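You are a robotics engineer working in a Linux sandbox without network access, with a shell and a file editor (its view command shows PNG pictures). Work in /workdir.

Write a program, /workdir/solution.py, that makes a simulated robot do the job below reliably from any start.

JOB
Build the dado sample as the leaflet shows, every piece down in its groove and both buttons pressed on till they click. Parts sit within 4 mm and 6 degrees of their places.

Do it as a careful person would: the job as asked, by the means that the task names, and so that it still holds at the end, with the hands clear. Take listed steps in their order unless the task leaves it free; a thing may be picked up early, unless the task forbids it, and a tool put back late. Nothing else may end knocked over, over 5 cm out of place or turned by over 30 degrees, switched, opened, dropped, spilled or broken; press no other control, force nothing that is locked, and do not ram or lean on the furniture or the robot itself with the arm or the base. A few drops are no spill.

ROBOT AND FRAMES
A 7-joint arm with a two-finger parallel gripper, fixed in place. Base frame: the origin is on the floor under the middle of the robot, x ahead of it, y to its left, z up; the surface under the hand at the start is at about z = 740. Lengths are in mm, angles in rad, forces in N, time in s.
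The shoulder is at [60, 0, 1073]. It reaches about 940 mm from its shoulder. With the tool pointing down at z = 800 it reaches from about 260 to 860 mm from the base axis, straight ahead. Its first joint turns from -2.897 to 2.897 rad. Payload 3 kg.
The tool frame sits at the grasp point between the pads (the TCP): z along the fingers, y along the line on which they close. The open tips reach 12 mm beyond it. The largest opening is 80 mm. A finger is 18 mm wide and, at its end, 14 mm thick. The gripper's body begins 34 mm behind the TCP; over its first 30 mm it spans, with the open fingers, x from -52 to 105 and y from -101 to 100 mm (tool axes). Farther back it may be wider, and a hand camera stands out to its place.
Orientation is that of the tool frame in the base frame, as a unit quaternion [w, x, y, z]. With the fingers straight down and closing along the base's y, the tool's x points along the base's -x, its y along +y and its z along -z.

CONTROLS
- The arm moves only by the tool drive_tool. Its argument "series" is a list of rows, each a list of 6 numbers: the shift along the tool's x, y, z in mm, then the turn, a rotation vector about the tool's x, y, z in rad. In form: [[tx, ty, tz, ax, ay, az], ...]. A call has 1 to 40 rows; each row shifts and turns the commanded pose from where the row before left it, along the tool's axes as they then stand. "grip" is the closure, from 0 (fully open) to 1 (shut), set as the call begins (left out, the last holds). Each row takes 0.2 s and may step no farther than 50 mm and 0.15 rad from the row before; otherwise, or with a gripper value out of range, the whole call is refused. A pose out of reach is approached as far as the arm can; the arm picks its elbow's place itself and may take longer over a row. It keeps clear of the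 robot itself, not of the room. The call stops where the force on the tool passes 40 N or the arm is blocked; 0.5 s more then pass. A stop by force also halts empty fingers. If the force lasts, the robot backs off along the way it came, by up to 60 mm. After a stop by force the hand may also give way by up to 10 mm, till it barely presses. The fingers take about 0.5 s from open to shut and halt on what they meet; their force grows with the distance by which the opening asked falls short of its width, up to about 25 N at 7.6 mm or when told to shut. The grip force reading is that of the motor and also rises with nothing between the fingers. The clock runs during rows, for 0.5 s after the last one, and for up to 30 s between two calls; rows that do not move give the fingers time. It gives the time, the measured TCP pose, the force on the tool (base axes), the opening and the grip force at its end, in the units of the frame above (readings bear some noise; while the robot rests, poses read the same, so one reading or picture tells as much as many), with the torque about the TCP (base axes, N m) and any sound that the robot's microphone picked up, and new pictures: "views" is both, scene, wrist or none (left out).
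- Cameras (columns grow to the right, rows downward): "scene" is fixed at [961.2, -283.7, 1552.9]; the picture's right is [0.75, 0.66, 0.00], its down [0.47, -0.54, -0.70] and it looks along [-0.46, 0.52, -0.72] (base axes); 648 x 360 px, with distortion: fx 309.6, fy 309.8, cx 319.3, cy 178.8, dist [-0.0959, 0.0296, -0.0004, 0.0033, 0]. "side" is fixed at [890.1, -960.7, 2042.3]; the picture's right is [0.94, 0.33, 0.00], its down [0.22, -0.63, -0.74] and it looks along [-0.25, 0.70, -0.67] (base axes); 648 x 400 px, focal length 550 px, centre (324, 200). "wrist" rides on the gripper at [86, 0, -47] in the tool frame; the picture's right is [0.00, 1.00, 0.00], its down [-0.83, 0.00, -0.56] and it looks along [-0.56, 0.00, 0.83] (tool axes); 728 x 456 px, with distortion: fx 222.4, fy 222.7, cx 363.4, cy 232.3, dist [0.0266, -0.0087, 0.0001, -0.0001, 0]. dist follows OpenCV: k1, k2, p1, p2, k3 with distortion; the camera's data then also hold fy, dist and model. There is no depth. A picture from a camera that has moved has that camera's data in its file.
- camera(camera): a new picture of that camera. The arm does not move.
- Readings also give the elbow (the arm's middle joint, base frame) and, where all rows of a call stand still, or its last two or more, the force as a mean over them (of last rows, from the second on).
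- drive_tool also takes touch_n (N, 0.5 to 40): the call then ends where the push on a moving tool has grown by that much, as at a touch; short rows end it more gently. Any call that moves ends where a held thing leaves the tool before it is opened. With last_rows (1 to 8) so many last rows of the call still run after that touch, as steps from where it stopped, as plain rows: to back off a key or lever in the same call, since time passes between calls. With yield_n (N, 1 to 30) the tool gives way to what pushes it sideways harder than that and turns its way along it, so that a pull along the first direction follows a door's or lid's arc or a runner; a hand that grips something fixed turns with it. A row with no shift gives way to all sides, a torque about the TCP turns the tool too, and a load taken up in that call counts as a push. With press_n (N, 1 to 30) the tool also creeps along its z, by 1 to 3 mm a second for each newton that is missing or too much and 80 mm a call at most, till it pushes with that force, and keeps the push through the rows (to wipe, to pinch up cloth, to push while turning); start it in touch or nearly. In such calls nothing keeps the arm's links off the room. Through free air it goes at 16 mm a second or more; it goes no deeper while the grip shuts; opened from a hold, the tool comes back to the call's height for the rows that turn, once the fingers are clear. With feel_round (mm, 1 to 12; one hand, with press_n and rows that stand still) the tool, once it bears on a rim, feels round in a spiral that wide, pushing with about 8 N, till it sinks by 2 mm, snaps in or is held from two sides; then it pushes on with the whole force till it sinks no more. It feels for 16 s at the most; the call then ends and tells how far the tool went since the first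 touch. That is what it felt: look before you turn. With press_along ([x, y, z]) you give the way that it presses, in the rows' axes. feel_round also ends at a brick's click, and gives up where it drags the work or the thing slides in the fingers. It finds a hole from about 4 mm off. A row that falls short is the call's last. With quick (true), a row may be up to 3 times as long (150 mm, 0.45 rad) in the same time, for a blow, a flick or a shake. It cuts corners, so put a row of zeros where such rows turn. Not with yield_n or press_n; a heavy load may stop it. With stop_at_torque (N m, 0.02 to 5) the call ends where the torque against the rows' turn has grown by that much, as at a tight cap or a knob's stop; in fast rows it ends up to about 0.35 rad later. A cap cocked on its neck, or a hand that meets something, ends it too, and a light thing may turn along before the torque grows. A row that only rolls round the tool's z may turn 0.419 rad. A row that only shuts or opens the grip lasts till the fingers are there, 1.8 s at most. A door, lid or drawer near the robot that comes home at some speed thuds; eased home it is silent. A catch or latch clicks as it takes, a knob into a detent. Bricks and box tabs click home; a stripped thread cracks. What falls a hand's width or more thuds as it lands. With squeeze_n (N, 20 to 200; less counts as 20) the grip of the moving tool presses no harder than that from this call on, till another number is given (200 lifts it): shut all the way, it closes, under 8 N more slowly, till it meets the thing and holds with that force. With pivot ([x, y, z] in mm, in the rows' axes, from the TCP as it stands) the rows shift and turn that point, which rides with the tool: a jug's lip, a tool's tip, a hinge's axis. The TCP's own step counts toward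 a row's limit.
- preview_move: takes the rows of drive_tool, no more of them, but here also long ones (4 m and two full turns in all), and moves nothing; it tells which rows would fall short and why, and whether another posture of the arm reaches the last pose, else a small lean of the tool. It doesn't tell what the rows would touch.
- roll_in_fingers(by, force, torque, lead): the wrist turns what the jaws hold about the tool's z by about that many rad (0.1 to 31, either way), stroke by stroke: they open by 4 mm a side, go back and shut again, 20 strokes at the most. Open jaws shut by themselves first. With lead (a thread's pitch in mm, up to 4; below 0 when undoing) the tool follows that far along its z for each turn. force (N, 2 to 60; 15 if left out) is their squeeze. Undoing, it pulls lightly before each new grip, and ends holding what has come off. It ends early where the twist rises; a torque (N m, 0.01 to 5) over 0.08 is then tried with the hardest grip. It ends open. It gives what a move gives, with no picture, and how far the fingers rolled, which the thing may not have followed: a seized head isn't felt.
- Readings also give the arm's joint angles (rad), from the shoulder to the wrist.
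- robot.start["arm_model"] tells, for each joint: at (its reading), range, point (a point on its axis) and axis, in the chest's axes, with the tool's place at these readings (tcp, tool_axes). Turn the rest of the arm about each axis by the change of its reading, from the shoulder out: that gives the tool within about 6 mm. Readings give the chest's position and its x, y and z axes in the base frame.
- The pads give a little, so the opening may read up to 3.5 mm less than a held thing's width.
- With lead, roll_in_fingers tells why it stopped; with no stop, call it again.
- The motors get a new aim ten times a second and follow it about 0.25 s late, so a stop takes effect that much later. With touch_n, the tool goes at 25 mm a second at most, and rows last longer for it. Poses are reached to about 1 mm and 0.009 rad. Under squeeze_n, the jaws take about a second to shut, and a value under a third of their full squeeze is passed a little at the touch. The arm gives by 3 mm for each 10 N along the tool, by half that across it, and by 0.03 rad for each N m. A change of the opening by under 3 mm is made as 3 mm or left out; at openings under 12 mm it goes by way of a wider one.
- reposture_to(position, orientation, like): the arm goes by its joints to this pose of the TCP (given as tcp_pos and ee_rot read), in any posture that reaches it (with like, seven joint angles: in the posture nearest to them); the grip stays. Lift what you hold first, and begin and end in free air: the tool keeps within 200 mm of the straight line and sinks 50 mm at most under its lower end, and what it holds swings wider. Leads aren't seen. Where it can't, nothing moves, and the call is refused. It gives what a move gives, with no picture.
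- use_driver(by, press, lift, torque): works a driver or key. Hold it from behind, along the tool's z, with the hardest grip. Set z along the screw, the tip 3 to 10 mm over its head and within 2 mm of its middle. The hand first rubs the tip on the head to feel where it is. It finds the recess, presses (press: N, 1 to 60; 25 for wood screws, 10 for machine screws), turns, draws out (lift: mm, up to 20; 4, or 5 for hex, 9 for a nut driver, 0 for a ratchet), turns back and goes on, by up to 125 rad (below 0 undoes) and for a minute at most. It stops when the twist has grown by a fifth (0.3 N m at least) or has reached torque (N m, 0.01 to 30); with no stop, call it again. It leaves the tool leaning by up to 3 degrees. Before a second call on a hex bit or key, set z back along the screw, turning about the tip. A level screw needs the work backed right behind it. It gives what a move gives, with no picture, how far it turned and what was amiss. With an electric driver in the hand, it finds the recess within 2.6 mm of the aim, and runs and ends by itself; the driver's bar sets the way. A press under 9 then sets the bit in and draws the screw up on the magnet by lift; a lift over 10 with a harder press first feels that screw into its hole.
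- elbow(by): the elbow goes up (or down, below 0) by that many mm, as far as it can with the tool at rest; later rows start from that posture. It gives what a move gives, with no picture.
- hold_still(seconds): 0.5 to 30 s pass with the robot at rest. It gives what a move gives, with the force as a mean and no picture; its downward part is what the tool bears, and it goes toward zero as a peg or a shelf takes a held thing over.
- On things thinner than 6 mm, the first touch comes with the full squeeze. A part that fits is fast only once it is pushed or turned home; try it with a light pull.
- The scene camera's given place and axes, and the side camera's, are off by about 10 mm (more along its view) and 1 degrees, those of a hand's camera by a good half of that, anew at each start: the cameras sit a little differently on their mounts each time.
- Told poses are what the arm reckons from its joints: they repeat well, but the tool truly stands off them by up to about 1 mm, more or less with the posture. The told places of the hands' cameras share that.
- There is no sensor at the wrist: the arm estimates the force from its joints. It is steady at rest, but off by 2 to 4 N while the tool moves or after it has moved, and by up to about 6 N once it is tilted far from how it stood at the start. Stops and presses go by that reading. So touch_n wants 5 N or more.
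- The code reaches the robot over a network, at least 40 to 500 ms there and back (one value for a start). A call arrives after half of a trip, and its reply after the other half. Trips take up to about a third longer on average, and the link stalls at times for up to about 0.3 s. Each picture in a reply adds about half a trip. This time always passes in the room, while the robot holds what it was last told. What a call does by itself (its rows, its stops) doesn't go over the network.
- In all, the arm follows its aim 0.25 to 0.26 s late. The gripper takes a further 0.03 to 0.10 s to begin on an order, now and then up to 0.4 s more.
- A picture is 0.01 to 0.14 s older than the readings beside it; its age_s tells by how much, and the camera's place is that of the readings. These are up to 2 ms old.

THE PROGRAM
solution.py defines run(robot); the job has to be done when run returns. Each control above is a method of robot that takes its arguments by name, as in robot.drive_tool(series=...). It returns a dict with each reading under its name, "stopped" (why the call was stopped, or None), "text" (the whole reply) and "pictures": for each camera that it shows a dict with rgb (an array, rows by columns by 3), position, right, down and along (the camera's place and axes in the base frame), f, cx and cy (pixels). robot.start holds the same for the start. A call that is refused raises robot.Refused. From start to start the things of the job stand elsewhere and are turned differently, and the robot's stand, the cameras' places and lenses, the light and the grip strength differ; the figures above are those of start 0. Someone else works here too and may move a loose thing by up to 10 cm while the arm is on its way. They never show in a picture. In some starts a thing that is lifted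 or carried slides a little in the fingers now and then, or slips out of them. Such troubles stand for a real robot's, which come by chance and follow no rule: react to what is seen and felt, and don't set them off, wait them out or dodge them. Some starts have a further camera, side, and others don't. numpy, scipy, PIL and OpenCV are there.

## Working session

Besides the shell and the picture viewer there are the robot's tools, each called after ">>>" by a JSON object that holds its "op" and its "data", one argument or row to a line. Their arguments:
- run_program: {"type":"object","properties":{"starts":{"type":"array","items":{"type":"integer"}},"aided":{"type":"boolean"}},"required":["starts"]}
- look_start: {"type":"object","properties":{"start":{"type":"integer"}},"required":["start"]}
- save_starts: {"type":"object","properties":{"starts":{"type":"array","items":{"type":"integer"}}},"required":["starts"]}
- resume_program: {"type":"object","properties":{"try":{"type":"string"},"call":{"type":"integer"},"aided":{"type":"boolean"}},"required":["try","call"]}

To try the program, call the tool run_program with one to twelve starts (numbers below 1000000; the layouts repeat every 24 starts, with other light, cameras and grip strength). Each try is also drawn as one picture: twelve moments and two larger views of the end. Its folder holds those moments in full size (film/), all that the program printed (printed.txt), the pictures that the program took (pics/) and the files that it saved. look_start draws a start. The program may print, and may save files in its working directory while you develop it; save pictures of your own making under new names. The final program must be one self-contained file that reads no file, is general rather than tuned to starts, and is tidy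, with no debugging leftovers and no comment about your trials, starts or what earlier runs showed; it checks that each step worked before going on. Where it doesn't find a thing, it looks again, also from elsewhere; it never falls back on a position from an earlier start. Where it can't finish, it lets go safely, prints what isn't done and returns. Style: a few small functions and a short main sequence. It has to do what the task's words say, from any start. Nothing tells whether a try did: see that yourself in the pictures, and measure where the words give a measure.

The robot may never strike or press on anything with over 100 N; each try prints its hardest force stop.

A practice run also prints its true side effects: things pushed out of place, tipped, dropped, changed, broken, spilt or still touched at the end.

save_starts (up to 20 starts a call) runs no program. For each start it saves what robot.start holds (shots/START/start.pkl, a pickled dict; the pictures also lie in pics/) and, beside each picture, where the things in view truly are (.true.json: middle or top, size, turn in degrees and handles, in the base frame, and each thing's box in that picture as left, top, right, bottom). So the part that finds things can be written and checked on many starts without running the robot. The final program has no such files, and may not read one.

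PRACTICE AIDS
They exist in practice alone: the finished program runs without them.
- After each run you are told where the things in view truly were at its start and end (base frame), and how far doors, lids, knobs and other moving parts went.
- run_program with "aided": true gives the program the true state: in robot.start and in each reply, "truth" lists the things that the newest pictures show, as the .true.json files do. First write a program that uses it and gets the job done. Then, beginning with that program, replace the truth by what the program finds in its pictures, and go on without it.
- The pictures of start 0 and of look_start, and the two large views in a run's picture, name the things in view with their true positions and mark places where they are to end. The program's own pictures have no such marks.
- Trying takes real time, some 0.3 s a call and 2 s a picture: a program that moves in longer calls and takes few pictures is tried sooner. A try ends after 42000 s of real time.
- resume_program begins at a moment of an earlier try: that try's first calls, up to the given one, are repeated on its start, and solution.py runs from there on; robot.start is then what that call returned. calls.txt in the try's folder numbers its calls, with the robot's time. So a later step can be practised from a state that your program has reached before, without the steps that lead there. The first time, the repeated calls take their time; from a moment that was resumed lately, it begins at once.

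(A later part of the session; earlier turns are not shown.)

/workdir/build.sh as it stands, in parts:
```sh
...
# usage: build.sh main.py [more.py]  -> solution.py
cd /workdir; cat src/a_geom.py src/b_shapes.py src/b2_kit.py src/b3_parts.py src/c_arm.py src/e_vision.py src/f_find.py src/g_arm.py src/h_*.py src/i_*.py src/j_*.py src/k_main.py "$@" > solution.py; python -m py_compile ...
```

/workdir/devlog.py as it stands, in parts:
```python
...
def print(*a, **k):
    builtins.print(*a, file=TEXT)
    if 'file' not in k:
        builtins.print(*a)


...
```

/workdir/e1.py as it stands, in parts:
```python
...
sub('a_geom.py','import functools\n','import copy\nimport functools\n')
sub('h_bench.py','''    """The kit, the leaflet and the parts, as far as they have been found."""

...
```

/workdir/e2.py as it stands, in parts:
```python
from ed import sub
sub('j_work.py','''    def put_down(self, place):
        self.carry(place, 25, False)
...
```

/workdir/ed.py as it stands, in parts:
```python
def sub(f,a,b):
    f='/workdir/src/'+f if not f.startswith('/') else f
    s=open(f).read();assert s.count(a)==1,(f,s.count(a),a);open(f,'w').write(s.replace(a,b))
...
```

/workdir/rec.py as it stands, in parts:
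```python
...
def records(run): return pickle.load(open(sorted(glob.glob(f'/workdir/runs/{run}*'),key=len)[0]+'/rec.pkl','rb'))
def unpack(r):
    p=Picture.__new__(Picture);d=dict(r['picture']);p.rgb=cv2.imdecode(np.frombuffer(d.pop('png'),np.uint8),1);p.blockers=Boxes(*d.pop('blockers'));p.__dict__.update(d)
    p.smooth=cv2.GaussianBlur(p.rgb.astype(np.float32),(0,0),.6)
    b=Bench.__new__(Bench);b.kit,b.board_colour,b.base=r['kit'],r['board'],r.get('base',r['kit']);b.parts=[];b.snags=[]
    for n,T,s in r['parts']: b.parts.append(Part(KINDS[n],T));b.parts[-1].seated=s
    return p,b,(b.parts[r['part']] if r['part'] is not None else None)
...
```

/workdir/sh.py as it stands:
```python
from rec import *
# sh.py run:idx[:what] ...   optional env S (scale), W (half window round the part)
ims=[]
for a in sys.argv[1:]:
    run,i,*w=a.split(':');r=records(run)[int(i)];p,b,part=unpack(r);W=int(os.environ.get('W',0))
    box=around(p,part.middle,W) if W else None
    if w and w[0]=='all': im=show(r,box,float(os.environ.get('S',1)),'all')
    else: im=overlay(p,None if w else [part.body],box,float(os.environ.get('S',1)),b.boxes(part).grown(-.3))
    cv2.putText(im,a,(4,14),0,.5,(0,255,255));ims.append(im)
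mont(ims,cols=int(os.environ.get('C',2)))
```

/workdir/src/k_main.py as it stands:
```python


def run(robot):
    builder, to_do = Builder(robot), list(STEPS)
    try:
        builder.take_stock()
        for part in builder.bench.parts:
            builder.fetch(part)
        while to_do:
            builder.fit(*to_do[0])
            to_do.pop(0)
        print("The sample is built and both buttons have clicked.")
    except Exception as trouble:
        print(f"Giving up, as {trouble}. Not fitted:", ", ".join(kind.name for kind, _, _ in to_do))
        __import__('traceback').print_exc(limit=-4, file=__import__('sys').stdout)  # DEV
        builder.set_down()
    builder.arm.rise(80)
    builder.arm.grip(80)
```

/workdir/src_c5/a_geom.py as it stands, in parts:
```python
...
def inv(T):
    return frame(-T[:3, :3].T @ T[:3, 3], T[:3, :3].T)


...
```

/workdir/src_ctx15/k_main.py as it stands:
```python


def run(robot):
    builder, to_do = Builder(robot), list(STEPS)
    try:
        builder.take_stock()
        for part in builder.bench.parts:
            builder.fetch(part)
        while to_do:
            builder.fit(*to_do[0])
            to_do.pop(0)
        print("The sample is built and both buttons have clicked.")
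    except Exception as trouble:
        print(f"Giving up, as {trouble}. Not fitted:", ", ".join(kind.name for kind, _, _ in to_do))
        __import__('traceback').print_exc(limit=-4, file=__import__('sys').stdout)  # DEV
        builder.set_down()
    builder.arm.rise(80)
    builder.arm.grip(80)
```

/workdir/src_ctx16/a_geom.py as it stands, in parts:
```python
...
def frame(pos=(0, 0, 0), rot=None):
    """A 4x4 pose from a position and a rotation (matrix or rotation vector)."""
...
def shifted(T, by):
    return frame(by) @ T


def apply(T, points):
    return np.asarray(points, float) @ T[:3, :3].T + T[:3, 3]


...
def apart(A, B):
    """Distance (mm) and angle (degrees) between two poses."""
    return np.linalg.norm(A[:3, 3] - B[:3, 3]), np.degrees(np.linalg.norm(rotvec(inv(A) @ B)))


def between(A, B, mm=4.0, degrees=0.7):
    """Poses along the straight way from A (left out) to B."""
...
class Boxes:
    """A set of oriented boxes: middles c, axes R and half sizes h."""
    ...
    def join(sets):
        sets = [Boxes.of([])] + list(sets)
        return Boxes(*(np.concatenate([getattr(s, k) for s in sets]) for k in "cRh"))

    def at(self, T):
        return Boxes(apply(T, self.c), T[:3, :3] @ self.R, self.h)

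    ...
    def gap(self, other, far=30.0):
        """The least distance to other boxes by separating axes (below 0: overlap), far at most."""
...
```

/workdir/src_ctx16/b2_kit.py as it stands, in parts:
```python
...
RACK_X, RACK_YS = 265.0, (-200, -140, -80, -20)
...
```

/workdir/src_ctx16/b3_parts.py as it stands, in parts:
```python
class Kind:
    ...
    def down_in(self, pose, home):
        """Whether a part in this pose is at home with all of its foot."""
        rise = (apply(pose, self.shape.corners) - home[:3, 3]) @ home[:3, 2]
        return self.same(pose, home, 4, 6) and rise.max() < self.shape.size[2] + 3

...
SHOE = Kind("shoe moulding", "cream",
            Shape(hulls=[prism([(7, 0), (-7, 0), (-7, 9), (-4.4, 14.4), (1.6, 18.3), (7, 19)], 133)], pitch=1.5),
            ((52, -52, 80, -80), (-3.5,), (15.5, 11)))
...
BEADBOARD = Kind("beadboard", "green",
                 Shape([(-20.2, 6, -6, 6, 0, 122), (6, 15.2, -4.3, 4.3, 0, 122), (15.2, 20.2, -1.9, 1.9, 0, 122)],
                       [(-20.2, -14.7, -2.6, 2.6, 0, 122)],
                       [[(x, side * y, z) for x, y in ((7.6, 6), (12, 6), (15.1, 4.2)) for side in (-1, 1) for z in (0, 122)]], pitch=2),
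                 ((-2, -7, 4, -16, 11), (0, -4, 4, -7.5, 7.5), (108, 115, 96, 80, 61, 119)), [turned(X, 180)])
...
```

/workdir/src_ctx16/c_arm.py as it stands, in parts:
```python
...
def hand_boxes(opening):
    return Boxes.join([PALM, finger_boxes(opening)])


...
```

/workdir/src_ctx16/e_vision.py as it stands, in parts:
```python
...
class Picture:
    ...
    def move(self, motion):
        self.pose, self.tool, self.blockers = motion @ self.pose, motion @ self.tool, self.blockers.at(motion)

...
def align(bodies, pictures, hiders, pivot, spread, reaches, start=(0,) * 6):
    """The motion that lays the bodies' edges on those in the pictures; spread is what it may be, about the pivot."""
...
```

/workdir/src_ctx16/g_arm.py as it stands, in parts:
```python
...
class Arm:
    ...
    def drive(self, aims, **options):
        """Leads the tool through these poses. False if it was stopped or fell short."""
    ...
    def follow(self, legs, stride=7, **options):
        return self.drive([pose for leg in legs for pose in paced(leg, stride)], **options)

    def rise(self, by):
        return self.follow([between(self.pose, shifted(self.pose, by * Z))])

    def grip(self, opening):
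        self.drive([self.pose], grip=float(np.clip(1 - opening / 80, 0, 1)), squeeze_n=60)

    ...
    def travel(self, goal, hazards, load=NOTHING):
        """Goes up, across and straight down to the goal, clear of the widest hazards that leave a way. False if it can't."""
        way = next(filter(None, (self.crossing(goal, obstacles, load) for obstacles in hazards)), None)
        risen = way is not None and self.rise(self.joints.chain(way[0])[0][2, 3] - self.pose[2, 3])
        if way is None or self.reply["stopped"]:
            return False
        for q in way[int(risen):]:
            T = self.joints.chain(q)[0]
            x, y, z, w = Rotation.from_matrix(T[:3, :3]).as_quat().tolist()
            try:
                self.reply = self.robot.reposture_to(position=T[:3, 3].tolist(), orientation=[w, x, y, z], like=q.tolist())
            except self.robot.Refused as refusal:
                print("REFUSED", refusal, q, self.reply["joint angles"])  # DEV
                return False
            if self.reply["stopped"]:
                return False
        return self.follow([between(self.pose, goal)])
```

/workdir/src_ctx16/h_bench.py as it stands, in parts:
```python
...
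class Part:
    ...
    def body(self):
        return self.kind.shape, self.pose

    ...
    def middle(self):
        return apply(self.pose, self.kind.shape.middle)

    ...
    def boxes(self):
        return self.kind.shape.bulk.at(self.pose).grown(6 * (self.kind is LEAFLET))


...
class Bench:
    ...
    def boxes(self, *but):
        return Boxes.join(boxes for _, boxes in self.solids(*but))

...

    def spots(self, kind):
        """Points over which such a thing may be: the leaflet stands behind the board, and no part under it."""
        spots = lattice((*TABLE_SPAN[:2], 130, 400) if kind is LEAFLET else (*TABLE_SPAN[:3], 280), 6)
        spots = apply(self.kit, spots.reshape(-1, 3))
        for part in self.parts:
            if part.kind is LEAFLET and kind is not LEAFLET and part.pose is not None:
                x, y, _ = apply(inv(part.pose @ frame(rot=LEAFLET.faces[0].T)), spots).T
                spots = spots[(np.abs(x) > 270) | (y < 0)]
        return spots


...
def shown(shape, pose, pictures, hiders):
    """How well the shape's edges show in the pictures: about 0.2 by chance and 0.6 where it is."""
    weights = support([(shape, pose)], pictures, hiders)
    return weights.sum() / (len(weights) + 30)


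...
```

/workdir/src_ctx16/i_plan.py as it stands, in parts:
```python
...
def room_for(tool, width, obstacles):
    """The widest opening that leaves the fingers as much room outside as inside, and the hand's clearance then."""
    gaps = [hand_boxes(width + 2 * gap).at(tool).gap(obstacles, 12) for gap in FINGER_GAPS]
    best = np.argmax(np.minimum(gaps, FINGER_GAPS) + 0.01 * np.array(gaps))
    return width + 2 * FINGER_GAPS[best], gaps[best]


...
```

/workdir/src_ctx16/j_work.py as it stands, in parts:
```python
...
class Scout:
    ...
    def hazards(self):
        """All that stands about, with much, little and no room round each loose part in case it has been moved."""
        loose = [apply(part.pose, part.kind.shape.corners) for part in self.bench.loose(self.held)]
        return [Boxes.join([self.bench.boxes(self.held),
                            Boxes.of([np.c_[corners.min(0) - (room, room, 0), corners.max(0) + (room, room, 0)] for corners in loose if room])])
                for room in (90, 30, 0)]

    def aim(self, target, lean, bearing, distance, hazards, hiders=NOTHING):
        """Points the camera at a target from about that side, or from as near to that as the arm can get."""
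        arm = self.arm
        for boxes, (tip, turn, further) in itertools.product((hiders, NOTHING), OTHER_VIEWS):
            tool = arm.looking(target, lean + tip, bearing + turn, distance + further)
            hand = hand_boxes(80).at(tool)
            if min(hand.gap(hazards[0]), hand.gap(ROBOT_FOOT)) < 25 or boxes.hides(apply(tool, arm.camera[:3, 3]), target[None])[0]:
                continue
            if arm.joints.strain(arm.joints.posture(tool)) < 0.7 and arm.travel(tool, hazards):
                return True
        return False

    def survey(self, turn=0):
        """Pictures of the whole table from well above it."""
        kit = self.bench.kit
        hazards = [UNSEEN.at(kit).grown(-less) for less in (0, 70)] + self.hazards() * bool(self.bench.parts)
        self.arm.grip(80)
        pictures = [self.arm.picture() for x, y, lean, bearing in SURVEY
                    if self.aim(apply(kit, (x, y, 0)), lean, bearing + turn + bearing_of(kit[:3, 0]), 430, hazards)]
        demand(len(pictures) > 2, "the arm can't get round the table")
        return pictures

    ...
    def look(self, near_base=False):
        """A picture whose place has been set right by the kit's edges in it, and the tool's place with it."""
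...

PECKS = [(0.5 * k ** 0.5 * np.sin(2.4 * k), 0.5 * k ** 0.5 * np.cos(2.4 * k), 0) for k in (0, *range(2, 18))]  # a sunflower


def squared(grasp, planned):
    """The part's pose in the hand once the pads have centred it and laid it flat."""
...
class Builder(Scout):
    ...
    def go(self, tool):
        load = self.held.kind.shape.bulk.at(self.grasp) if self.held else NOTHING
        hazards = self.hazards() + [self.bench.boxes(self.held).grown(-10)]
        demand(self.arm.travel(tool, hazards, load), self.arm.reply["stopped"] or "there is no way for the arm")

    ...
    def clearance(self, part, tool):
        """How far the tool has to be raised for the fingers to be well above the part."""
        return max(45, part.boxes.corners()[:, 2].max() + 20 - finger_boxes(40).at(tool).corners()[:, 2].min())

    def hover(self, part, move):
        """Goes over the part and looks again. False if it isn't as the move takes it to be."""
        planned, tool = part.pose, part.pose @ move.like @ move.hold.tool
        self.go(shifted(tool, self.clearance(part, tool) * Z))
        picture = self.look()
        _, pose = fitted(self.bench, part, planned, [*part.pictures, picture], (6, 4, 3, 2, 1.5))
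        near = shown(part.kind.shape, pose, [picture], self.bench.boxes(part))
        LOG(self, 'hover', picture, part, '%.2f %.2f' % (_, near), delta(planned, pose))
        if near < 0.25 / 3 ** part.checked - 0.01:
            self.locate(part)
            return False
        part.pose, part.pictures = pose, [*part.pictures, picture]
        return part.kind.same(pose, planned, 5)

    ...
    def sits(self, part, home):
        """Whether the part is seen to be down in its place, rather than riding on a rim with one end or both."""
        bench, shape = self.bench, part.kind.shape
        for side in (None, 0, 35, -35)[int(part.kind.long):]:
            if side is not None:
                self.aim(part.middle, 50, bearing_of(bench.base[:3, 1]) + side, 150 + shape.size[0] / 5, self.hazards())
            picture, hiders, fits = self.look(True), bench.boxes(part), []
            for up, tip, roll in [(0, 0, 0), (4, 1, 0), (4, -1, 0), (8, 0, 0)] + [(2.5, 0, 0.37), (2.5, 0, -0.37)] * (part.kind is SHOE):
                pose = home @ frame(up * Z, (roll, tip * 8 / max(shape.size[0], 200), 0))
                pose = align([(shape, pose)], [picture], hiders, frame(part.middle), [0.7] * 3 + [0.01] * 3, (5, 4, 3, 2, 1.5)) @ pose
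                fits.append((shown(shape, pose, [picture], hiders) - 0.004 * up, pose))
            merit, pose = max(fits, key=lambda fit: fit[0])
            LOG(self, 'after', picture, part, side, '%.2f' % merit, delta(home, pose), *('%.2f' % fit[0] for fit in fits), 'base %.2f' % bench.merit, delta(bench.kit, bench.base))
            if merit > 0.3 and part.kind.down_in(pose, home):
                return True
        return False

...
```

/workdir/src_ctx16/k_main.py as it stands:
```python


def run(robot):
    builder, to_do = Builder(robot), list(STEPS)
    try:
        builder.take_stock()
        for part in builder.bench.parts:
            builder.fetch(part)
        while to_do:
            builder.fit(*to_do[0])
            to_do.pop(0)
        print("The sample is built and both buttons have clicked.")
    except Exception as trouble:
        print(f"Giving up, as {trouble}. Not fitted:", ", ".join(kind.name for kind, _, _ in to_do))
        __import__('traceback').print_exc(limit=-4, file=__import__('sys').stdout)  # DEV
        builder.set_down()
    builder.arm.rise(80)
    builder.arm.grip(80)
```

View /workdir/v/z.png

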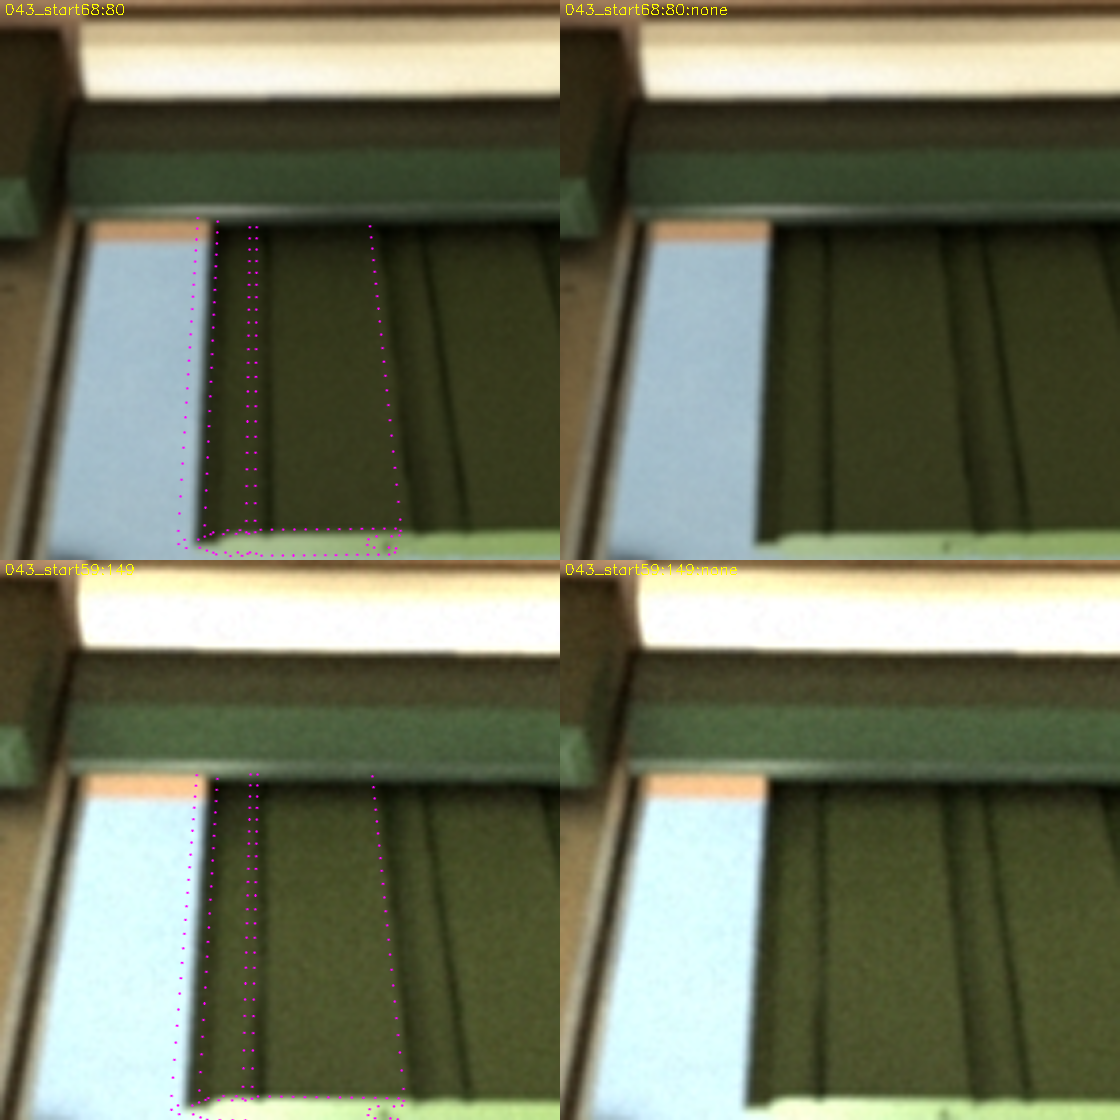

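```bash
cd /workdir && ls runs/043_start68 | head -20; grep -l "truly" runs/043_start68/* 2>/dev/null; cat src/b3_parts.py; cat src/b2_kit.py
```

```text
calls.log
calls.txt
film
film.png
log.txt
pics
printed.txt
rec.pkl
solution.py


class Kind:
    """A sort of part. Its origin is the middle of its foot, z is up and its front looks to -y.

    spots: x, y and z values of where the pads may sit. alike: turns that leave it as it was.
    flips: turns after which it fills about the same room. faces: the ways in which it comes to rest.
    ends: the ways in which it only just stands.
    """

    def __init__(self, name, colour, shape, spots=(), alike=(), lean=None):
        self.name, self.colour, self.shape, self.spots, self.round = name, colour, shape, spots, len(alike) > 1
        self.long = shape.size[0] > 100
        self.alike, self.flips = [np.eye(4)] + [self.about_middle(turn) for turn in alike], [np.eye(4)]
        for R in () if lean else Rotation.create_group("O").as_matrix():
            flip = self.about_middle(frame(rot=R))
            if np.abs(np.abs(R) @ shape.size - shape.size).max() < 6.5 and not any(self.same(flip, f) for f in self.flips):
                self.flips.append(flip)
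        ups = [turned(X, lean)] if lean else [turned(X, a) for a in (0, 90, 180, 270)] + [turned(Y, 90), turned(Y, 270)]
        self.faces = [up[:3, :3] for up in ups if lean or self.round or self.footing(up) > 1 / 12]
        self.ends = [up[:3, :3] for up in ups if self.long and 1 / 25 < self.footing(up) <= 1 / 12]

    def footing(self, turn):
        """The angle by which the part, put down turned like this, may be tipped before it falls over."""
        corners = apply(turn, self.shape.corners - self.shape.middle)
        foot = corners[corners[:, 2] < corners[:, 2].min() + 0.1, :2]
        margin = min(*foot.max(0), *-foot.min(0))
        return (margin > 3.5) * margin / corners[:, 2].max()

    def same(self, A, B, mm=3.0, degrees=10.0):
        """Whether two poses of such a part are as good as one."""
        A, B = (T @ frame(self.shape.middle) for T in (A, B))
        if self.round:
            return apart(A, B)[0] < mm and A[:3, 2] @ B[:3, 2] > np.cos(np.radians(degrees))
        return any(np.less(apart(A @ frame(rot=like[:3, :3]), B), (mm, degrees)).all() for like in self.alike)

    def down_in(self, pose, home):
        """Whether a part in this pose is at home with all of its foot."""
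        rise = (apply(pose, self.shape.corners) - home[:3, 3]) @ home[:3, 2]
        return self.same(pose, home, 4, 6) and rise.max() < self.shape.size[2] + 3

    def unrolled(self, pose):
        """The same pose, with a round part that lies on its side turned so that its x axis is level."""
        on_side = self.round and abs(pose[2, 2]) < 0.8
        return pose @ turned(Z, on_side * np.degrees(np.arctan2(-pose[2, 0], pose[2, 1])))

    def about_middle(self, turn):
        return frame(self.shape.middle) @ turn @ frame(-self.shape.middle)


SHOE = Kind("shoe moulding", "cream",
            Shape(hulls=[prism([(7, 0), (-7, 0), (-7, 9), (-4.4, 14.4), (1.6, 18.3), (7, 19)], 133)], pitch=1.5),
            ((52, -52, 80, -80), (-3.5,), (15.5, 11)))
SKIRTING = Kind("skirting board", "green",
                Shape(hulls=[prism([(6, 0), (-6, 0), (-6, 38.3), (2, 48), (6, 48)], 136)], pitch=1.5,
                      bulk=[(-136, 136, -6, 6, 0, 41), (-136, 136, -3.8, 6, 41, 44.5), (-136, 136, -1, 6, 44.5, 48)]),
                ((55, -55, 85, -85), (-4.5, 4.5), (35, 24)))
POST = Kind("post", "cream",
            Shape([(-18, 18, -15, 15, 22, 150), (-9, 9, -12, 12, 0, 22)], both_ends((9, 18, -6.5, 6.5, 22, 150)),
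                  [lathe([(5, 150), (5, 175.5), (3, 178)])], pitch=2),
            ((0, -10, 10, -17, 17), (0, -7, 7, -14, 14), (144, 120, 95, 65, 40, 26)), [turned(Z, 180)])
PLINTH = Kind("plinth block", "green",
              Shape(hulls=[prism([(6, 0), (-6, 0)], 13.5) + prism([(8, 2), (-8, 2), (-8, 59), (8, 59)], 15.5)
                           + prism([(5, 62), (-5, 62)], 12.3)], pitch=2),
              ((0, -7, 7, -15, 15), (0, -4, 4, -7.5, 7.5), (52, 56, 44, 31, 18, 7)), [turned(Z, 180)])
BEADBOARD = Kind("beadboard", "green",
                 Shape([(-20.2, 6, -6, 6, 0, 122), (6, 15.2, -4.3, 4.3, 0, 122), (15.2, 20.2, -1.9, 1.9, 0, 122)],
                       [(-20.2, -14.7, -2.6, 2.6, 0, 122)],
                       [[(x, side * y, z) for x, y in ((7.6, 6), (12, 6), (15.1, 4.2)) for side in (-1, 1) for z in (0, 122)]], pitch=2),
                 ((-2, -7, 4, -16, 11), (0, -4, 4, -7.5, 7.5), (108, 115, 96, 80, 61, 119)), [turned(X, 180)])
TOP_RAIL = Kind("top rail", "cream",
                Shape([(-136.5, 136.5, -12, 12, 0, 28), (-145, 145, -5.5, 5.5, 14, 28)], [(-136.5, 136.5, -6.6, 6.6, 0, 10)],
                      pitch=2),
                ((55, -55, 85, -85), (-4, 4), (17, 21, 9)), [turned(Z, 180)])
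CHAIR_RAIL = Kind("chair rail", "green",
                  Shape(hulls=[prism([(18, 0), (-17, 0), (-28, 9.3), (-28, 14.3), (-23.7, 18), (18, 18)], 185)],
                        holes=[(x, 0, z, 5.8, up) for x in (-156, 156) for z, up in ((18, 1), (0, -1))]),
                  ((0,), (-5,), (12, 15, 18, 20, 6, 0)))
BUTTON = Kind("button", "red",
              Shape(hulls=[lathe([(11, 0), (11, 12.6), (10.6, 13.6), (7.4, 16.9), (6.5, 17.3)])], holes=[(0, 0, 0, 5, -1)]),
              ((0,), (0, -3, 3, -6, 6), (11.5, 14, 6.5, 3, 16.5, 0, -3)), [turned(Z, angle) for angle in range(30, 360, 30)])
LEAFLET = Kind("leaflet", "paper", Shape([(-210, 210, 0, 297, -2, 0), (-2, 2, -6, 0, -2, 0)], pitch=10), lean=60)


# The leaflet's steps: what, where its foot belongs, and the heights above that at which it enters something.
STEPS = [(SHOE, (0, -33.4, 25), (5,)), (SKIRTING, (0, -16.4, 20), (10,)),
         *[(POST, (x, 0, 8), (38, 22)) for x in (-156, 156)], *[(PLINTH, (x, -27, 20), (138, 10)) for x in (-156, 156)],
         (BEADBOARD, (-126, 0, 18), (140, 12)), *[(BEADBOARD, (x, 0, 18), (122, 12)) for x in range(-90, 91, 36)],
         (BEADBOARD, (126, 0, 18), (140, 122, 12)), (TOP_RAIL, (0, 0, 130), (28, 14)), (CHAIR_RAIL, (0, 0, 158), (28,)),
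         *[(BUTTON, (x, 0, 176), (10,)) for x in (-156, 156)]]


# ---------------------------------------------------------------- the kit (mm; x along the base, y to its back, z up from the board)

def both_ends(span):
    return [span, (-span[1], -span[0], *span[2:])]


TABLE_Z, BOARD_THICK = 740.0, 12.0
RACK_X, RACK_YS = 265.0, (-200, -140, -80, -20)
BOARD_SPAN = (-430, 430, -265, 65, -BOARD_THICK, 0)
TABLE_SPAN = (-610, 610, -322, 505, -BOARD_THICK - 40, -BOARD_THICK)
BOARD = Shape([BOARD_SPAN])
FITTINGS = Shape(
    [BOARD_SPAN, *both_ends((235, 295, -225, 25, 0, 18)), *both_ends((334.5, 386.5, -98, -62, 0, 14)),
     *both_ends((334.5, 386.5, -16, 36, 0, 22))],
    [*[s for y in RACK_YS for s in both_ends((244, 286, y - 6.6, y + 6.6, 0, 18))],
     *both_ends((344.2, 376.6, -88.6, -71.4, 0, 14)), *both_ends((351, 370, -2.6, 22.6, 0, 22))], pitch=4,
    bulk=both_ends((98, 122, -85.4, -79, 0, 13)) + both_ends((98, 122, -105, -98.6, 0, 13)))
BASE = Shape(
    [(-185, 185, -55, 40, 0, 30)],
    [(-146.5, 146.5, -6.6, 6.6, 18, 30), (-136.8, 136.8, -23, -9.8, 20, 30), (-133.8, 133.8, -41, -25.8, 25, 30),
     *both_ends((146.5, 165.5, -12.5, 12.5, 8, 30)), *both_ends((139.9, 172.1, -35.6, -18.4, 20, 30))], pitch=3)
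```

```bash
cd /workdir && head -c 600 runs/043_start68/printed.txt; cat > t98.py <<'E'
import numpy as np
D={
59:"652 296,551 397,705 243,526 422,626 321,601 346,677 271,576 372|505 443,726 222|604 321,592 308,615 334,612 329",
61:"577 371,552 396,678 270,526 421,653 295,627 321,705 243,602 346|505 443,726 222|605 320,593 308,614 333,612 329",
67:"541 478,516 503,669 349,490 528,617 402,591 427,643 375,566 452|470 549,690 328|569 426,557 414,579 439,576 435",
68:"435 513,410 538,563 384,384 563,510 437,485 463,535 412,460 488|584 363,363 584|463 462,451 450,473 474,470 471",
69:"612 406,587 431,714 305,561 457,688 331,662 356,740 279,637 381|541 478,761 258|639 356,626 345,651 368,647 365",
72:"515 432,591 356,642 306,490 457,616 331,566 382,669 279,541 407|470 478,690 258|568 356,557 343,580 369,576 365",
73:"505 442,480 467,633 314,455 493,556 392,531 417,581 367,607 341|434 513,655 293|534 391,522 379,544 404,541 400",
74:"506 441,481 466,607 341,456 492,582 366,557 391,633 314,532 416|434 513,655 293|534 391,522 379,546 403,542 399",
75:"506 441,481 467,608 340,455 492,582 366,557 391,634 314,531 416|434 513,655 293|533 391,522 379,545 402,541 400",
76:"647 442,622 467,749 340,597 492,723 366,697 392,775 314,672 417|796 293,576 513|674 392,663 379,685 403,682 399",
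77:"612 478,586 503,714 376,561 528,687 402,662 427,740 349,637 453|540 549,761 328|640 427,628 414,650 439,647 436",
78:"541 406,516 431,643 305,491 457,617 331,592 356,669 278,566 381|470 478,690 258|569 356,557 344,579 368,577 364"}
u=np.array([1,-1])/2**.5;v=np.array([1,1])/2**.5
for s,t in D.items():
    b,p,r=[np.array([[float(x) for x in q.split()] for q in part.split(',')]) for part in t.split('|')]
    c=p.mean(0);x=np.sort((b-c)@u)
    print(s,np.round(x-np.arange(-126,127,36),1),'rails x',np.round((r-c)@u,1),'y',np.round((r-c)@v,1))
E
python t98.py; ls shots/0; python - <<'E'
import json,glob
for f in glob.glob('/workdir/shots/0/pics/*true.json')[:1]:
    print(open(f).read()[:1500])
E
```

```text
Trying again: the beadboard doesn't sit in its place
The sample is built and both buttons have clicked.
59 [-0.6 -1.2 -1.9 -1.8 -2.4 -2.4 -3.   0.6] rails x [ 0.   0.7 -1.4 -0. ] y [-16.3 -33.9   0.7  -4.9]
61 [ 0.1  0.2 -0.4 -1.1 -1.7 -1.  -1.6  0.6] rails x [ 1.4  1.4 -1.4 -0. ] y [-16.3 -33.2  -0.7  -4.9]
67 [-0.9 -0.9 -1.5 -1.4 -2.1 -2.  -0.6  0.2] rails x [ 1.1  1.1 -1.1 -0.4] y [-16.6 -33.6  -0.4  -5.3]
68 [-0.6 -0.5 -1.2 -1.8 -2.4 -2.4 -3.   0.6] rails x [ 0.7  0.7 -0.7 -0.7] y [-15.6 -32.5   0.   -4.2]
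69 [-0.6  0.2 -0.4 -1.1 -1.7 -1.7 -0.9 -0.1] rails x [ 0.  -1.4  0.  -0.7] y [-17.  -33.9   0.   -4.9]
72 [-0.6 -1.2 -1.2 -1.8 -1.7 -2.4 -2.3 -0.1] rails x [ 0.   1.4 -0.7 -0.7] y [-17.  -33.9   0.7  -4.9]
73 [-0.9 -0.9 -1.5 -1.4 -2.1 -2.7 -2.  -0.5] rails x [ 1.1  1.1 -1.1 -0.4] y [-15.9 -32.9   0.4  -4.6]
74 [ 0.5  0.6 -0.1 -0.  -0.7 -1.3 -2.  -0.5] rails x [1.1 1.1 1.1 1.1] y [-15.9 -32.9   1.1  -4.6]
75 [-0.2 -0.2 -0.1 -0.7 -0.7 -1.3 -0.6  0.2] rails x [ 0.4  1.1  1.1 -0.4] y [-16.6 -32.9  -0.4  -4.6]
76 [ 0.1 -0.5 -1.2 -1.8 -2.4 -1.7 -0.9 -0.1] rails x [-0.7  0.7 -0.7  0. ] y [-16.3 -33.2  -0.7  -5.7]
77 [-0.6 -1.2 -1.2 -1.8 -1.7 -2.4 -0.9  0.6] rails x [ 0.7  1.4 -0.7 -0.7] y [-15.6 -33.2   0.   -4.2]
78 [ 0.1  0.2 -0.4 -1.1 -1.  -1.7 -0.9  0.6] rails x [ 0.7  0.7 -0.7  0.7] y [-16.3 -33.2  -0.7  -4.9]
pics
start.pkl
{"time_s": 0.0, "things": [{"name": "beadboard", "centre": [251.0, 414.0, 813.0], "size": [41.0, 12.0, 122.0], "yaw": -45.0, "tilt": 0, "foot_top_z": [752.0, 874.0], "box": [381, 124, 428, 181]}, {"name": "beadboard", "centre": [294.0, 456.0, 813.0], "size": [41.0, 12.0, 122.0], "yaw": -45.0, "tilt": 0, "foot_top_z": [752.0, 874.0], "box": [409, 159, 464, 219]}, {"name": "beadboard", "centre": [336.0, 498.0, 813.0], "size": [41.0, 12.0, 122.0], "yaw": -45.0, "tilt": 0, "foot_top_z": [752.0, 874.0], "box": [439, 198, 493, 251]}, {"name": "beadboard", "centre": [378.0, 541.0, 813.0], "size": [41.0, 12.0, 122.0], "yaw": -45.0, "tilt": 0, "foot_top_z": [752.0, 874.0], "box": [467, 233, 517, 277]}, {"name": "fluted post", "centre": [381.0, 647.0, 841.0], "size": [36.0, 30.0, 178.0], "yaw": 50.0, "tilt": 0, "foot_top_z": [752.0, 930.0], "box": [518, 215, 635, 312]}, {"name": "plinth block", "centre": [209.0, 475.0, 783.0], "size": [31.0, 16.0, 62.0], "yaw":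 130.0, "tilt": 0, "foot_top_z": [752.0, 814.0], "box": [431, 85, 479, 123]}, {"name": "beadboard", "centre": [626.0, 39.0, 813.0], "size": [41.0, 12.0, 122.0], "yaw": -45.0, "tilt": 0, "foot_top_z": [752.0, 874.0], "box": [175, 311, 220, 370]}, {"name": "beadboard", "centre": [668.0, 81.0, 813.0], "size": [41.0, 12.0, 122.0], "yaw": -45.0, "tilt": 0, "foot_top_z": [752.0, 874.0]}, {"name": "beadboard", "centre": [711.0, 124.0, 813.0], "size": [41.0, 12.0, 122.0], "yaw": -45.0, "tilt": 0, "foot_top_z": [752.0, 874.0], "box": [235
```

```bash
cd /workdir && grep -n "#9[7-9] \|#10[0-1] \|#13[23] \|#14[56] " runs/043_start59/log.txt | cut -c1-220; S=4 C=4 W=45 python sh.py 043_start59:97 043_start59:97:none 043_start59:98 043_start59:98:none 043_start59:132 043_start59:132:none 043_start59:145 043_start59:145:none; for d in runs/04[03]_* runs/03[89]_*; do grep -h " hover beadb" $d/log.txt | sed 's/.*\[//' | awk '{x=$1<0?-$1:$1; if(x>2.5) n++; t++} END {printf "%d/%d ", n,t}'; done; grep -c "doesn't go in" runs/04[03]_*/log.txt runs/03[89]_*/log.txt | grep -v ":0"
```

```text
165:1167 1099 #97 hover beadb 0.39 0.39 [4.6 0.0 0.0|-0 -1 -5]
168:1176 1113 #98 held beadb 0.42 [1.2 -0.1 0.2|2 1 -0] 0.54/0.11/0.42 0.56/0.21/0.42 0.61/0.40/0.45 1.6 [3.7 -0.2 0.7|1 1 -0] base 0.28 [0.5 0.0 -0.0|0 0 -1] [-0.4 0.2 0.0|-1 -2 1]
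170:1185 1123 #99 held beadb 0.44 [0.6 0.0 1.6|0 1 -0] 0.56/0.11/0.44 0.57/0.23/0.44 0.59/0.41/0.44 1.6 [2.5 -0.0 0.4|1 2 -0] base 0.29 [0.2 0.0 -0.0|-0 0 0] [-0.2 -0.1 -0.3|-1 -4 0]
172:1195 1135 #100 held beadb 0.47 [0.1 0.1 -0.0|1 0 0] 0.61/0.23/0.47 0.57/0.06/0.46 0.65/0.38/0.50 3.9 [0.9 0.0 -0.8|0 -12 0] base 0.26 [0.4 0.0 0.0|-0 0 -1] [-0.5 0.1 -0.1|1 -3 1]
174:1202 1142 #101 held beadb 0.46 [-0.0 -0.0 -0.1|0 -0 -0] 0.59/0.20/0.46 0.53/0.07/0.41 0.60/0.41/0.47 20.1 [1.4 -0.1 -1.1|0 -0 -0] base 0.27 [0.4 -0.0 -0.0|-0 0 -0] [-0.4 0.0 -0.1|2 -3 1]
237:1569 1582 #132 hover beadb 0.45 0.45 [3.2 0.0 -0.0|-0 -1 5]
240:1581 1595 #133 held beadb 0.45 [0.1 0.0 0.3|-1 2 -0] 0.59/0.31/0.45 0.60/0.07/0.45 0.58/0.14/0.40 7.7 [5.5 0.0 14.5|-2 -132 -0] base 0.24 [-0.2 -0.1 -0.0|0 0 -0] [0.0 -0.2 -0.2|-0 -3 -0]
265:1784 1761 #145 hover beadb 0.47 0.47 [4.0 -0.4 0.0|-1 -2 7]
268:1797 1776 #146 held beadb 0.44 [0.6 0.1 0.4|-1 -2 0] 0.63/0.35/0.44 0.59/0.14/0.42 0.65/0.41/0.44 1.4 [2.3 -0.0 -0.1|-1 4 -0] base 0.22 [-1.3 -0.2 -0.0|0 -0 1] [1.4 -0.2 -0.2|-0 -1 -2]
0/10 0/12 0/10 0/10 0/10 4/12 0/10 0/10 0/11 2/14 0/10 0/10 4/13 0/10 0/11 1/11 0/13 0/11 1/11 0/10 0/10 0/13 0/10 0/10 0/11 0/10 1/13 1/12 0/10 0/13 0/11 0/11 0/10 0/11 0/10 0/11 0/12 0/11 0/10 1/10 0/10 0/10 0/15 0/13 0/4 0/12 1/16 0/11 runs/040_start52/log.txt:1
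runs/040_start65/log.txt:1
runs/043_start59/log.txt:1
runs/038_start28/log.txt:2
```

View /workdir/v/z.png

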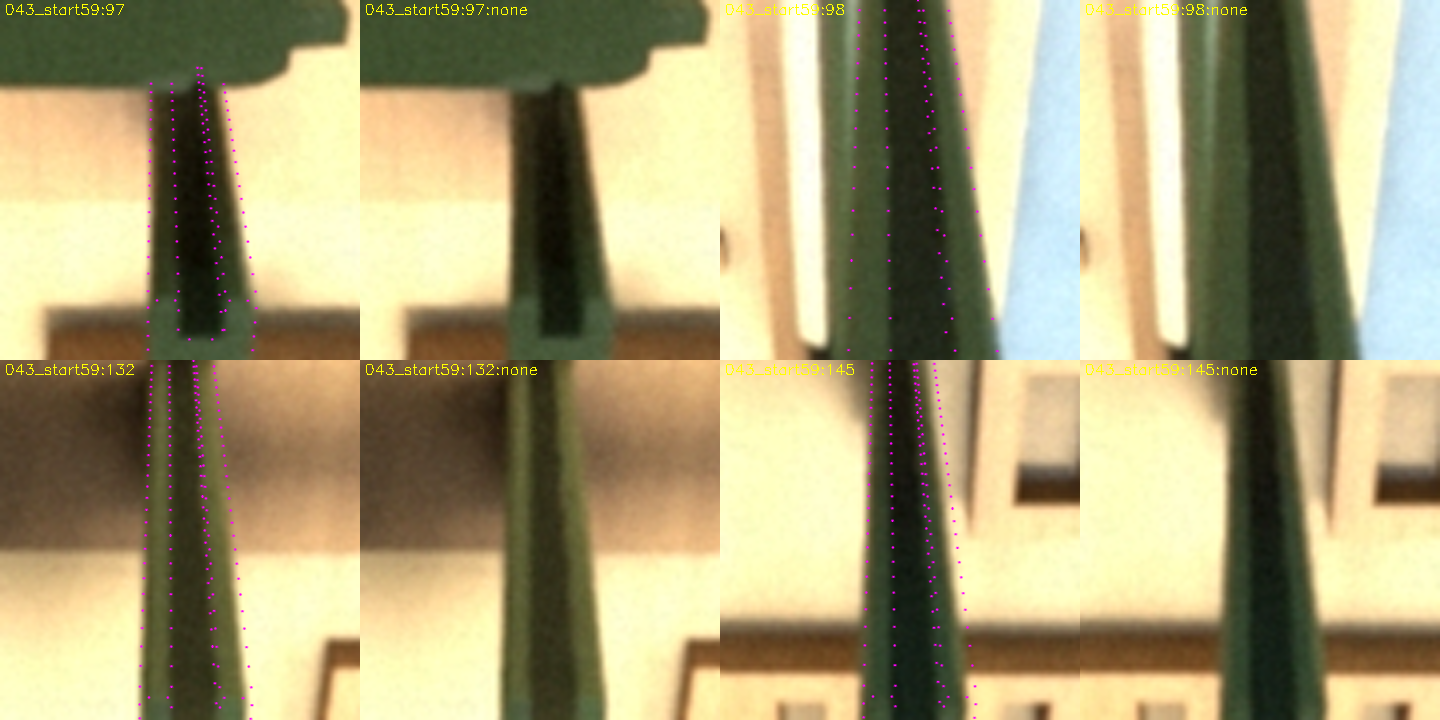

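```bash
cd /workdir && cat ed.py && grep -n "def between" -A8 src/a_geom.py && grep -n "def gap" -A16 src/a_geom.py && python - <<'E'
from ed import sub
sub('g_arm.py','''        return self.follow([between(self.pose, goal)])
''','''        body, down = Boxes.join([hand_boxes(self.opening), load]), between(self.pose, goal)
        free = list(itertools.takewhile(lambda T: body.at(T).gap(hazards[0]) > 15, down))
        return self.follow([free] * bool(free)) and self.drive(down[len(free):], touch_n=15)
''')
sub('g_arm.py','''"""Goes up, across and straight down to the goal, clear of the widest hazards that leave a way. False if it can't."""''',
 '''"""Goes up, across, clear of the widest hazards that leave a way, and down to the goal, gently at last. False if it can't."""''')
sub('h_bench.py','''    def spots(self, kind):
''','''    def racked(self, kind, pose):
        """The pose, but no further along its slot than there is play if it is that of a beadboard in a rack."""
        x, y, z = apply(inv(self.kit) @ pose, kind.shape.middle)
        along = x - np.sign(x) * RACK_X
        inside = kind is BEADBOARD and abs(along) < 7 and np.abs(y - np.array(RACK_YS)).min() < 3 and abs(z - kind.shape.middle[2]) < 4
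        return shifted(pose, inside * (np.clip(along, -0.5, 0.5) - along) * self.kit[:3, 0])

    def spots(self, kind):
''')
sub('j_work.py','''        planned, tool = part.pose, part.pose @ move.like @ move.hold.tool
        self.go(shifted(tool, self.clearance(part, tool) * Z))
        picture = self.look()
''','''        planned, tool, others = part.pose, part.pose @ move.like @ move.hold.tool, self.bench.boxes(part)
        over = shifted(tool, self.clearance(part, tool) * Z)
        if hand_boxes(self.arm.opening).at(over).gap(others) < 8:
            self.arm.grip(room_for(tool, move.hold.width, others)[0])
        part.misses.append(tool)
        self.go(over)
        part.misses.pop()
        picture = self.look()
''')
sub('j_work.py','''        near = shown(part.kind.shape, pose, [picture], self.bench.boxes(part))
''','''        near, pose = shown(part.kind.shape, pose, [picture], others), self.bench.racked(part.kind, pose)
''')
sub('j_work.py','''    def aim(self, target,''','''    def spread(self):
        """Opens the hand wide, higher up if there is no room for that where it is."""
        while hand_boxes(80).at(self.arm.pose).gap(self.bench.boxes()) < 8 and self.arm.rise(25):
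            pass
        self.arm.grip(80)

    def aim(self, target,''')
sub('j_work.py','''        self.arm.grip(80)
        pictures = [''','''        self.spread()
        pictures = [''')
sub('j_work.py','''        self.arm.grip(80)
        for turn in (0, 25, -25, 40):''','''        self.spread()
        for turn in (0, 25, -25, 40):''')
sub('j_work.py','''            for up, tip, roll in [(0, 0, 0), (4, 1, 0), (4, -1, 0), (8, 0, 0)] + [(2.5, 0, 0.37), (2.5, 0, -0.37)] * (part.kind is SHOE):
                pose = home @ frame(up * Z, (roll, tip * 8 / max(shape.size[0], 200), 0))
''','''            for along, up, tip, roll in SEATINGS[None] + SEATINGS.get(part.kind, []):
                pose = home @ frame((along, 0, up), (roll, tip * 8 / max(shape.size[0], 200), 0))
''')
sub('j_work.py','''# a sunflower
''','''# a sunflower
SEATINGS = {None: [(0, 0, 0, 0), (0, 4, 1, 0), (0, 4, -1, 0), (0, 8, 0, 0)],  # how a part may sit: slid along, raised, tipped, rolled
            SHOE: [(0, 2.5, 0, 0.37), (0, 2.5, 0, -0.37)], BEADBOARD: [(-2.2, 0, 0, 0), (-2.2, 8, 0, 0)]}
''')
E
./build.sh devlog.py tmain.py; cat > t99.py <<'E'
from rec import *
for run,ks in (('043_start59',(148,149,150,151,143,144,177,178)),('043_start68',(79,80,81,82))):
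  R=records(run)
  for k in ks:
    p,b,part=unpack(R[k]);shape=part.kind.shape
    x=apply(inv(b.base),part.middle)[0];x=round((x+126)/36)*36-126
    home=min((b.base@frame((x,0,18))@l for l in part.kind.alike),key=lambda T:apart(T,part.pose)[1]);hiders=b.boxes(part);out=[]
    for along,up,tip,roll in SEATINGS[None]+SEATINGS[BEADBOARD]:
        pose=home@frame((along,0,up),(roll,tip*8/200,0))
        pose=align([(shape,pose)],[p],hiders,frame(part.middle),[.7]*3+[.01]*3,(5,4,3,2,1.5))@pose
        out.append((shown(shape,pose,[p],hiders)-.004*up,pose))
    m,pose=max(out,key=lambda f:f[0])
    print(run,k,x,'%.0f'%home[2,2],['%.2f'%o[0] for o in out],np.round(apply(inv(home),apply(pose,shape.middle))-shape.middle,1),part.kind.down_in(pose,home))
E
python t99.py
```

```text
def sub(f,a,b):
    f='/workdir/src/'+f if not f.startswith('/') else f
    s=open(f).read();assert s.count(a)==1,(f,s.count(a),a);open(f,'w').write(s.replace(a,b))
def cut(f,a,b,new):
    """replace from the start of a up to the start of b (None: the end)"""
    f='/workdir/src/'+f if not f.startswith('/') else f
    s=open(f).read();assert s.count(a)==1,(f,s.count(a),a);i=s.index(a);j=len(s) if b is None else s.index(b,i+1);open(f,'w').write(s[:i]+new+s[j:])
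60:def between(A, B, mm=4.0, degrees=0.7):
61-    """Poses along the straight way from A (left out) to B."""
62-    dist, angle = apart(A, B)
63-    n = int(max(1, np.ceil(dist / mm), np.ceil(angle / degrees)))
64-    turn = rotvec(inv(A) @ B)
65-    return [frame(A[:3, 3] + (B[:3, 3] - A[:3, 3]) * k, (A @ frame(rot=turn * k))[:3, :3])
66-            for k in np.arange(1, n + 1) / n]
67-
68-
116:    def gap(self, other, far=30.0):
117-        """The least distance to other boxes by separating axes (below 0: overlap), far at most."""
118-        spread = [np.einsum("bij,bj->bi", np.abs(s.R), s.h) for s in (self, other)]
119-        i, j = np.nonzero((np.abs(self.c[:, None] - other.c) - spread[0][:, None] - spread[1] < far).all(2))
120-        if not len(i):
121-            return far
122-        A, B = self.R[i].transpose(0, 2, 1), other.R[j].transpose(0, 2, 1)
123-        axes = np.concatenate([A, B, np.cross(A[:, :, None], B[:, None]).reshape(-1, 9, 3)], 1)
124-        size = np.linalg.norm(axes, axis=2)
125-        span = np.abs(axes @ (self.c[i] - other.c[j])[:, :, None])
126-        span -= np.abs(axes @ self.R[i]) @ self.h[i][:, :, None] + np.abs(axes @ other.R[j]) @ other.h[j][:, :, None]
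127-        return min(far, np.where(size > 1e-3, span[:, :, 0] / np.maximum(size, 1e-3), -1e9).max(1).min())
128-
129-
130-NOTHING = Boxes.of([])
043_start59 148 90 1 ['0.37', '0.17', '0.22', '0.16', '0.32', '0.16'] [-0.4 -0.2 -0.6] True
043_start59 149 90 1 ['0.24', '0.04', '0.18', '0.10', '0.43', '0.27'] [-2.  -0.1 -0. ] True
043_start59 150 90 1 ['0.26', '0.06', '0.19', '0.12', '0.41', '0.24'] [-2.3 -0.  -0.1] True
043_start59 151 90 1 ['0.31', '0.14', '0.20', '0.17', '0.32', '0.18'] [-2.3 -0.  -0.2] True
043_start59 143 54 1 ['0.26', '0.14', '0.11', '0.09', '0.23', '0.06'] [-0.2 -0.2 -0.4] True
043_start59 144 54 1 ['0.27', '0.04', '0.15', '0.12', '0.38', '0.21'] [-1.8 -0.  -0.1] True
043_start59 177 126 1 ['0.00', '-0.02', '-0.02', '-0.03', '0.00', '-0.03'] [0. 0. 0.] True
043_start59 178 126 1 ['0.26', '0.12', '0.06', '0.10', '0.22', '0.06'] [-0.2 -0.1 -0.1] True
043_start68 79 90 1 ['0.26', '0.13', '0.21', '0.11', '0.34', '0.11'] [-2.3 -0.2 -0.2] True
043_start68 80 90 1 ['0.25', '0.06', '0.19', '0.09', '0.39', '0.21'] [-2.7  0.  -0.2] True
043_start68 81 90 1 ['0.25', '0.06', '0.18', '0.10', '0.38', '0.19'] [-2.6 -0.1 -0.1] True
043_start68 82 90 1 ['0.33', '0.11', '0.19', '0.19', '0.32', '0.19'] [-0.6  0.1 -0.2] True
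```

```bash
cd /workdir && python - <<'E'
from ed import sub
sub('j_work.py','''        bench, shape = self.bench, part.kind.shape
        for side in''','''        bench, shape, evidence = self.bench, part.kind.shape, 0
        for side in''')
sub('j_work.py','''            if merit > 0.3 and part.kind.down_in(pose, home):
                return True
''','''            down = part.kind.down_in(pose, home)
            evidence += merit if down else -merit
            if down and (merit > 0.3 or evidence > 0.8):
                return True
''')
E
./build.sh devlog.py tmain.py
export OMP_NUM_THREADS=1; (python fake.py 0.03 $(seq 0 11) > f1.txt 2>&1 &) ; timeout 570 python fake.py 0.03 $(seq 12 23) > f2.txt 2>&1; cut -c1-200 f1.txt f2.txt
```

```text
== 0 seated 18 calls 768 54s OK
== 1 seated 18 calls 738 35s shove chair|OK
== 2 seated 18 calls 761 39s OK
== 3 seated 18 calls 811 39s MOVE plint [  96. -138.   31.]|OK
== 4 seated 18 calls 806 51s OK|SHORT
Traceback (most recent call last):
  File "<string>", line 10, in run
  File "src/j_work.py", line 513, in fit
    raise Trouble(f"the {kind.name} can't be fitted")
lib.Trouble: the beadboard can't be fitted
== 5 seated 13 calls 882 65s DROP beadb [-36.  74.  20.] up [ 0.3 -0.9  0.2]|~|~there is no way to take the beadboard|SHORT|+|+|+|+|+|+|+|+|+|+|+|+|+|+|Giving up, as the beadboard can't be fitted|+
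Traceback (most recent call last):
  File "<string>", line 10, in run
  File "src/j_work.py", line 513, in fit
    raise Trouble(f"the {kind.name} can't be fitted")
lib.Trouble: the beadboard can't be fitted
== 6 seated 6 calls 824 107s DROP top r [  47. -150.   31.] up [0.1 0.4 0.9]|~|DROP beadb [-73.  18.  36.] up [ 0. -1. -0.]|+|~there is no way to take the beadboard|+|+|+|+|+|+|+|+|Giving up, as the b
== 7 seated 18 calls 848 49s DROP beadb [-196.  -91.   30.] up [ 0.1 -1.  -0.1]|~|OK
== 8 seated 18 calls 921 79s OK
== 12 seated 18 calls 770 49s OK
== 13 seated 18 calls 920 48s shove chair|OK
== 14 seated 18 calls 773 39s OK
== 15 seated 18 calls 808 44s OK
== 16 seated 18 calls 900 43s DROP beadb [-232.   41.   17.] up [-0.4  0.9 -0.2]|~|OK
Traceback (most recent call last):
  File "<string>", line 10, in run
  File "src/j_work.py", line 513, in fit
    raise Trouble(f"the {kind.name} can't be fitted")
lib.Trouble: the button can't be fitted
== 17 seated 17 calls 1217 179s DROP butto [216.   4.  11.] up [ 0. -1. -0.]|~|~there is no way to take the button|+|+|+|+|+|+|+|Giving up, as the button can't be fitted
== 18 seated 18 calls 850 45s DROP beadb [ 381. -181.   15.] up [ 0.  -1.  -0.1]|~|OK
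== 19 seated 18 calls 813 38s OK
== 20 seated 18 calls 812 40s DROP post [-130.   37.   48.] up [-1. -0.  0.]|~|OK
```

```bash
cd /workdir && sleep 200; grep "^==" f1.txt f2.txt | cut -c1-150 | tail -n 24 | grep -v "|OK\|s OK"; pgrep -fa fake.py; grep -c "^==" f1.txt f2.txt; cp -r src src_ctx17
```

```text
f1.txt:== 5 seated 13 calls 882 65s DROP beadb [-36.  74.  20.] up [ 0.3 -0.9  0.2]|~|~there is no way to take the beadboard|SHORT|+|+|+|+|+|+|+|+|+|+
f1.txt:== 6 seated 6 calls 824 107s DROP top r [  47. -150.   31.] up [0.1 0.4 0.9]|~|DROP beadb [-73.  18.  36.] up [ 0. -1. -0.]|+|~there is no way 
f1.txt:== 9 seated 10 calls 884 74s DROP beadb [52. 62. 26.] up [ 0.1 -0.9  0.4]|~|~there is no way to take the beadboard|+|+|+|+|+|+|+|Giving up, as 
f2.txt:== 17 seated 17 calls 1217 179s DROP butto [216.   4.  11.] up [ 0. -1. -0.]|~|~there is no way to take the button|+|+|+|+|+|+|+|Giving up, as 
f1.txt:12
f2.txt:9
```

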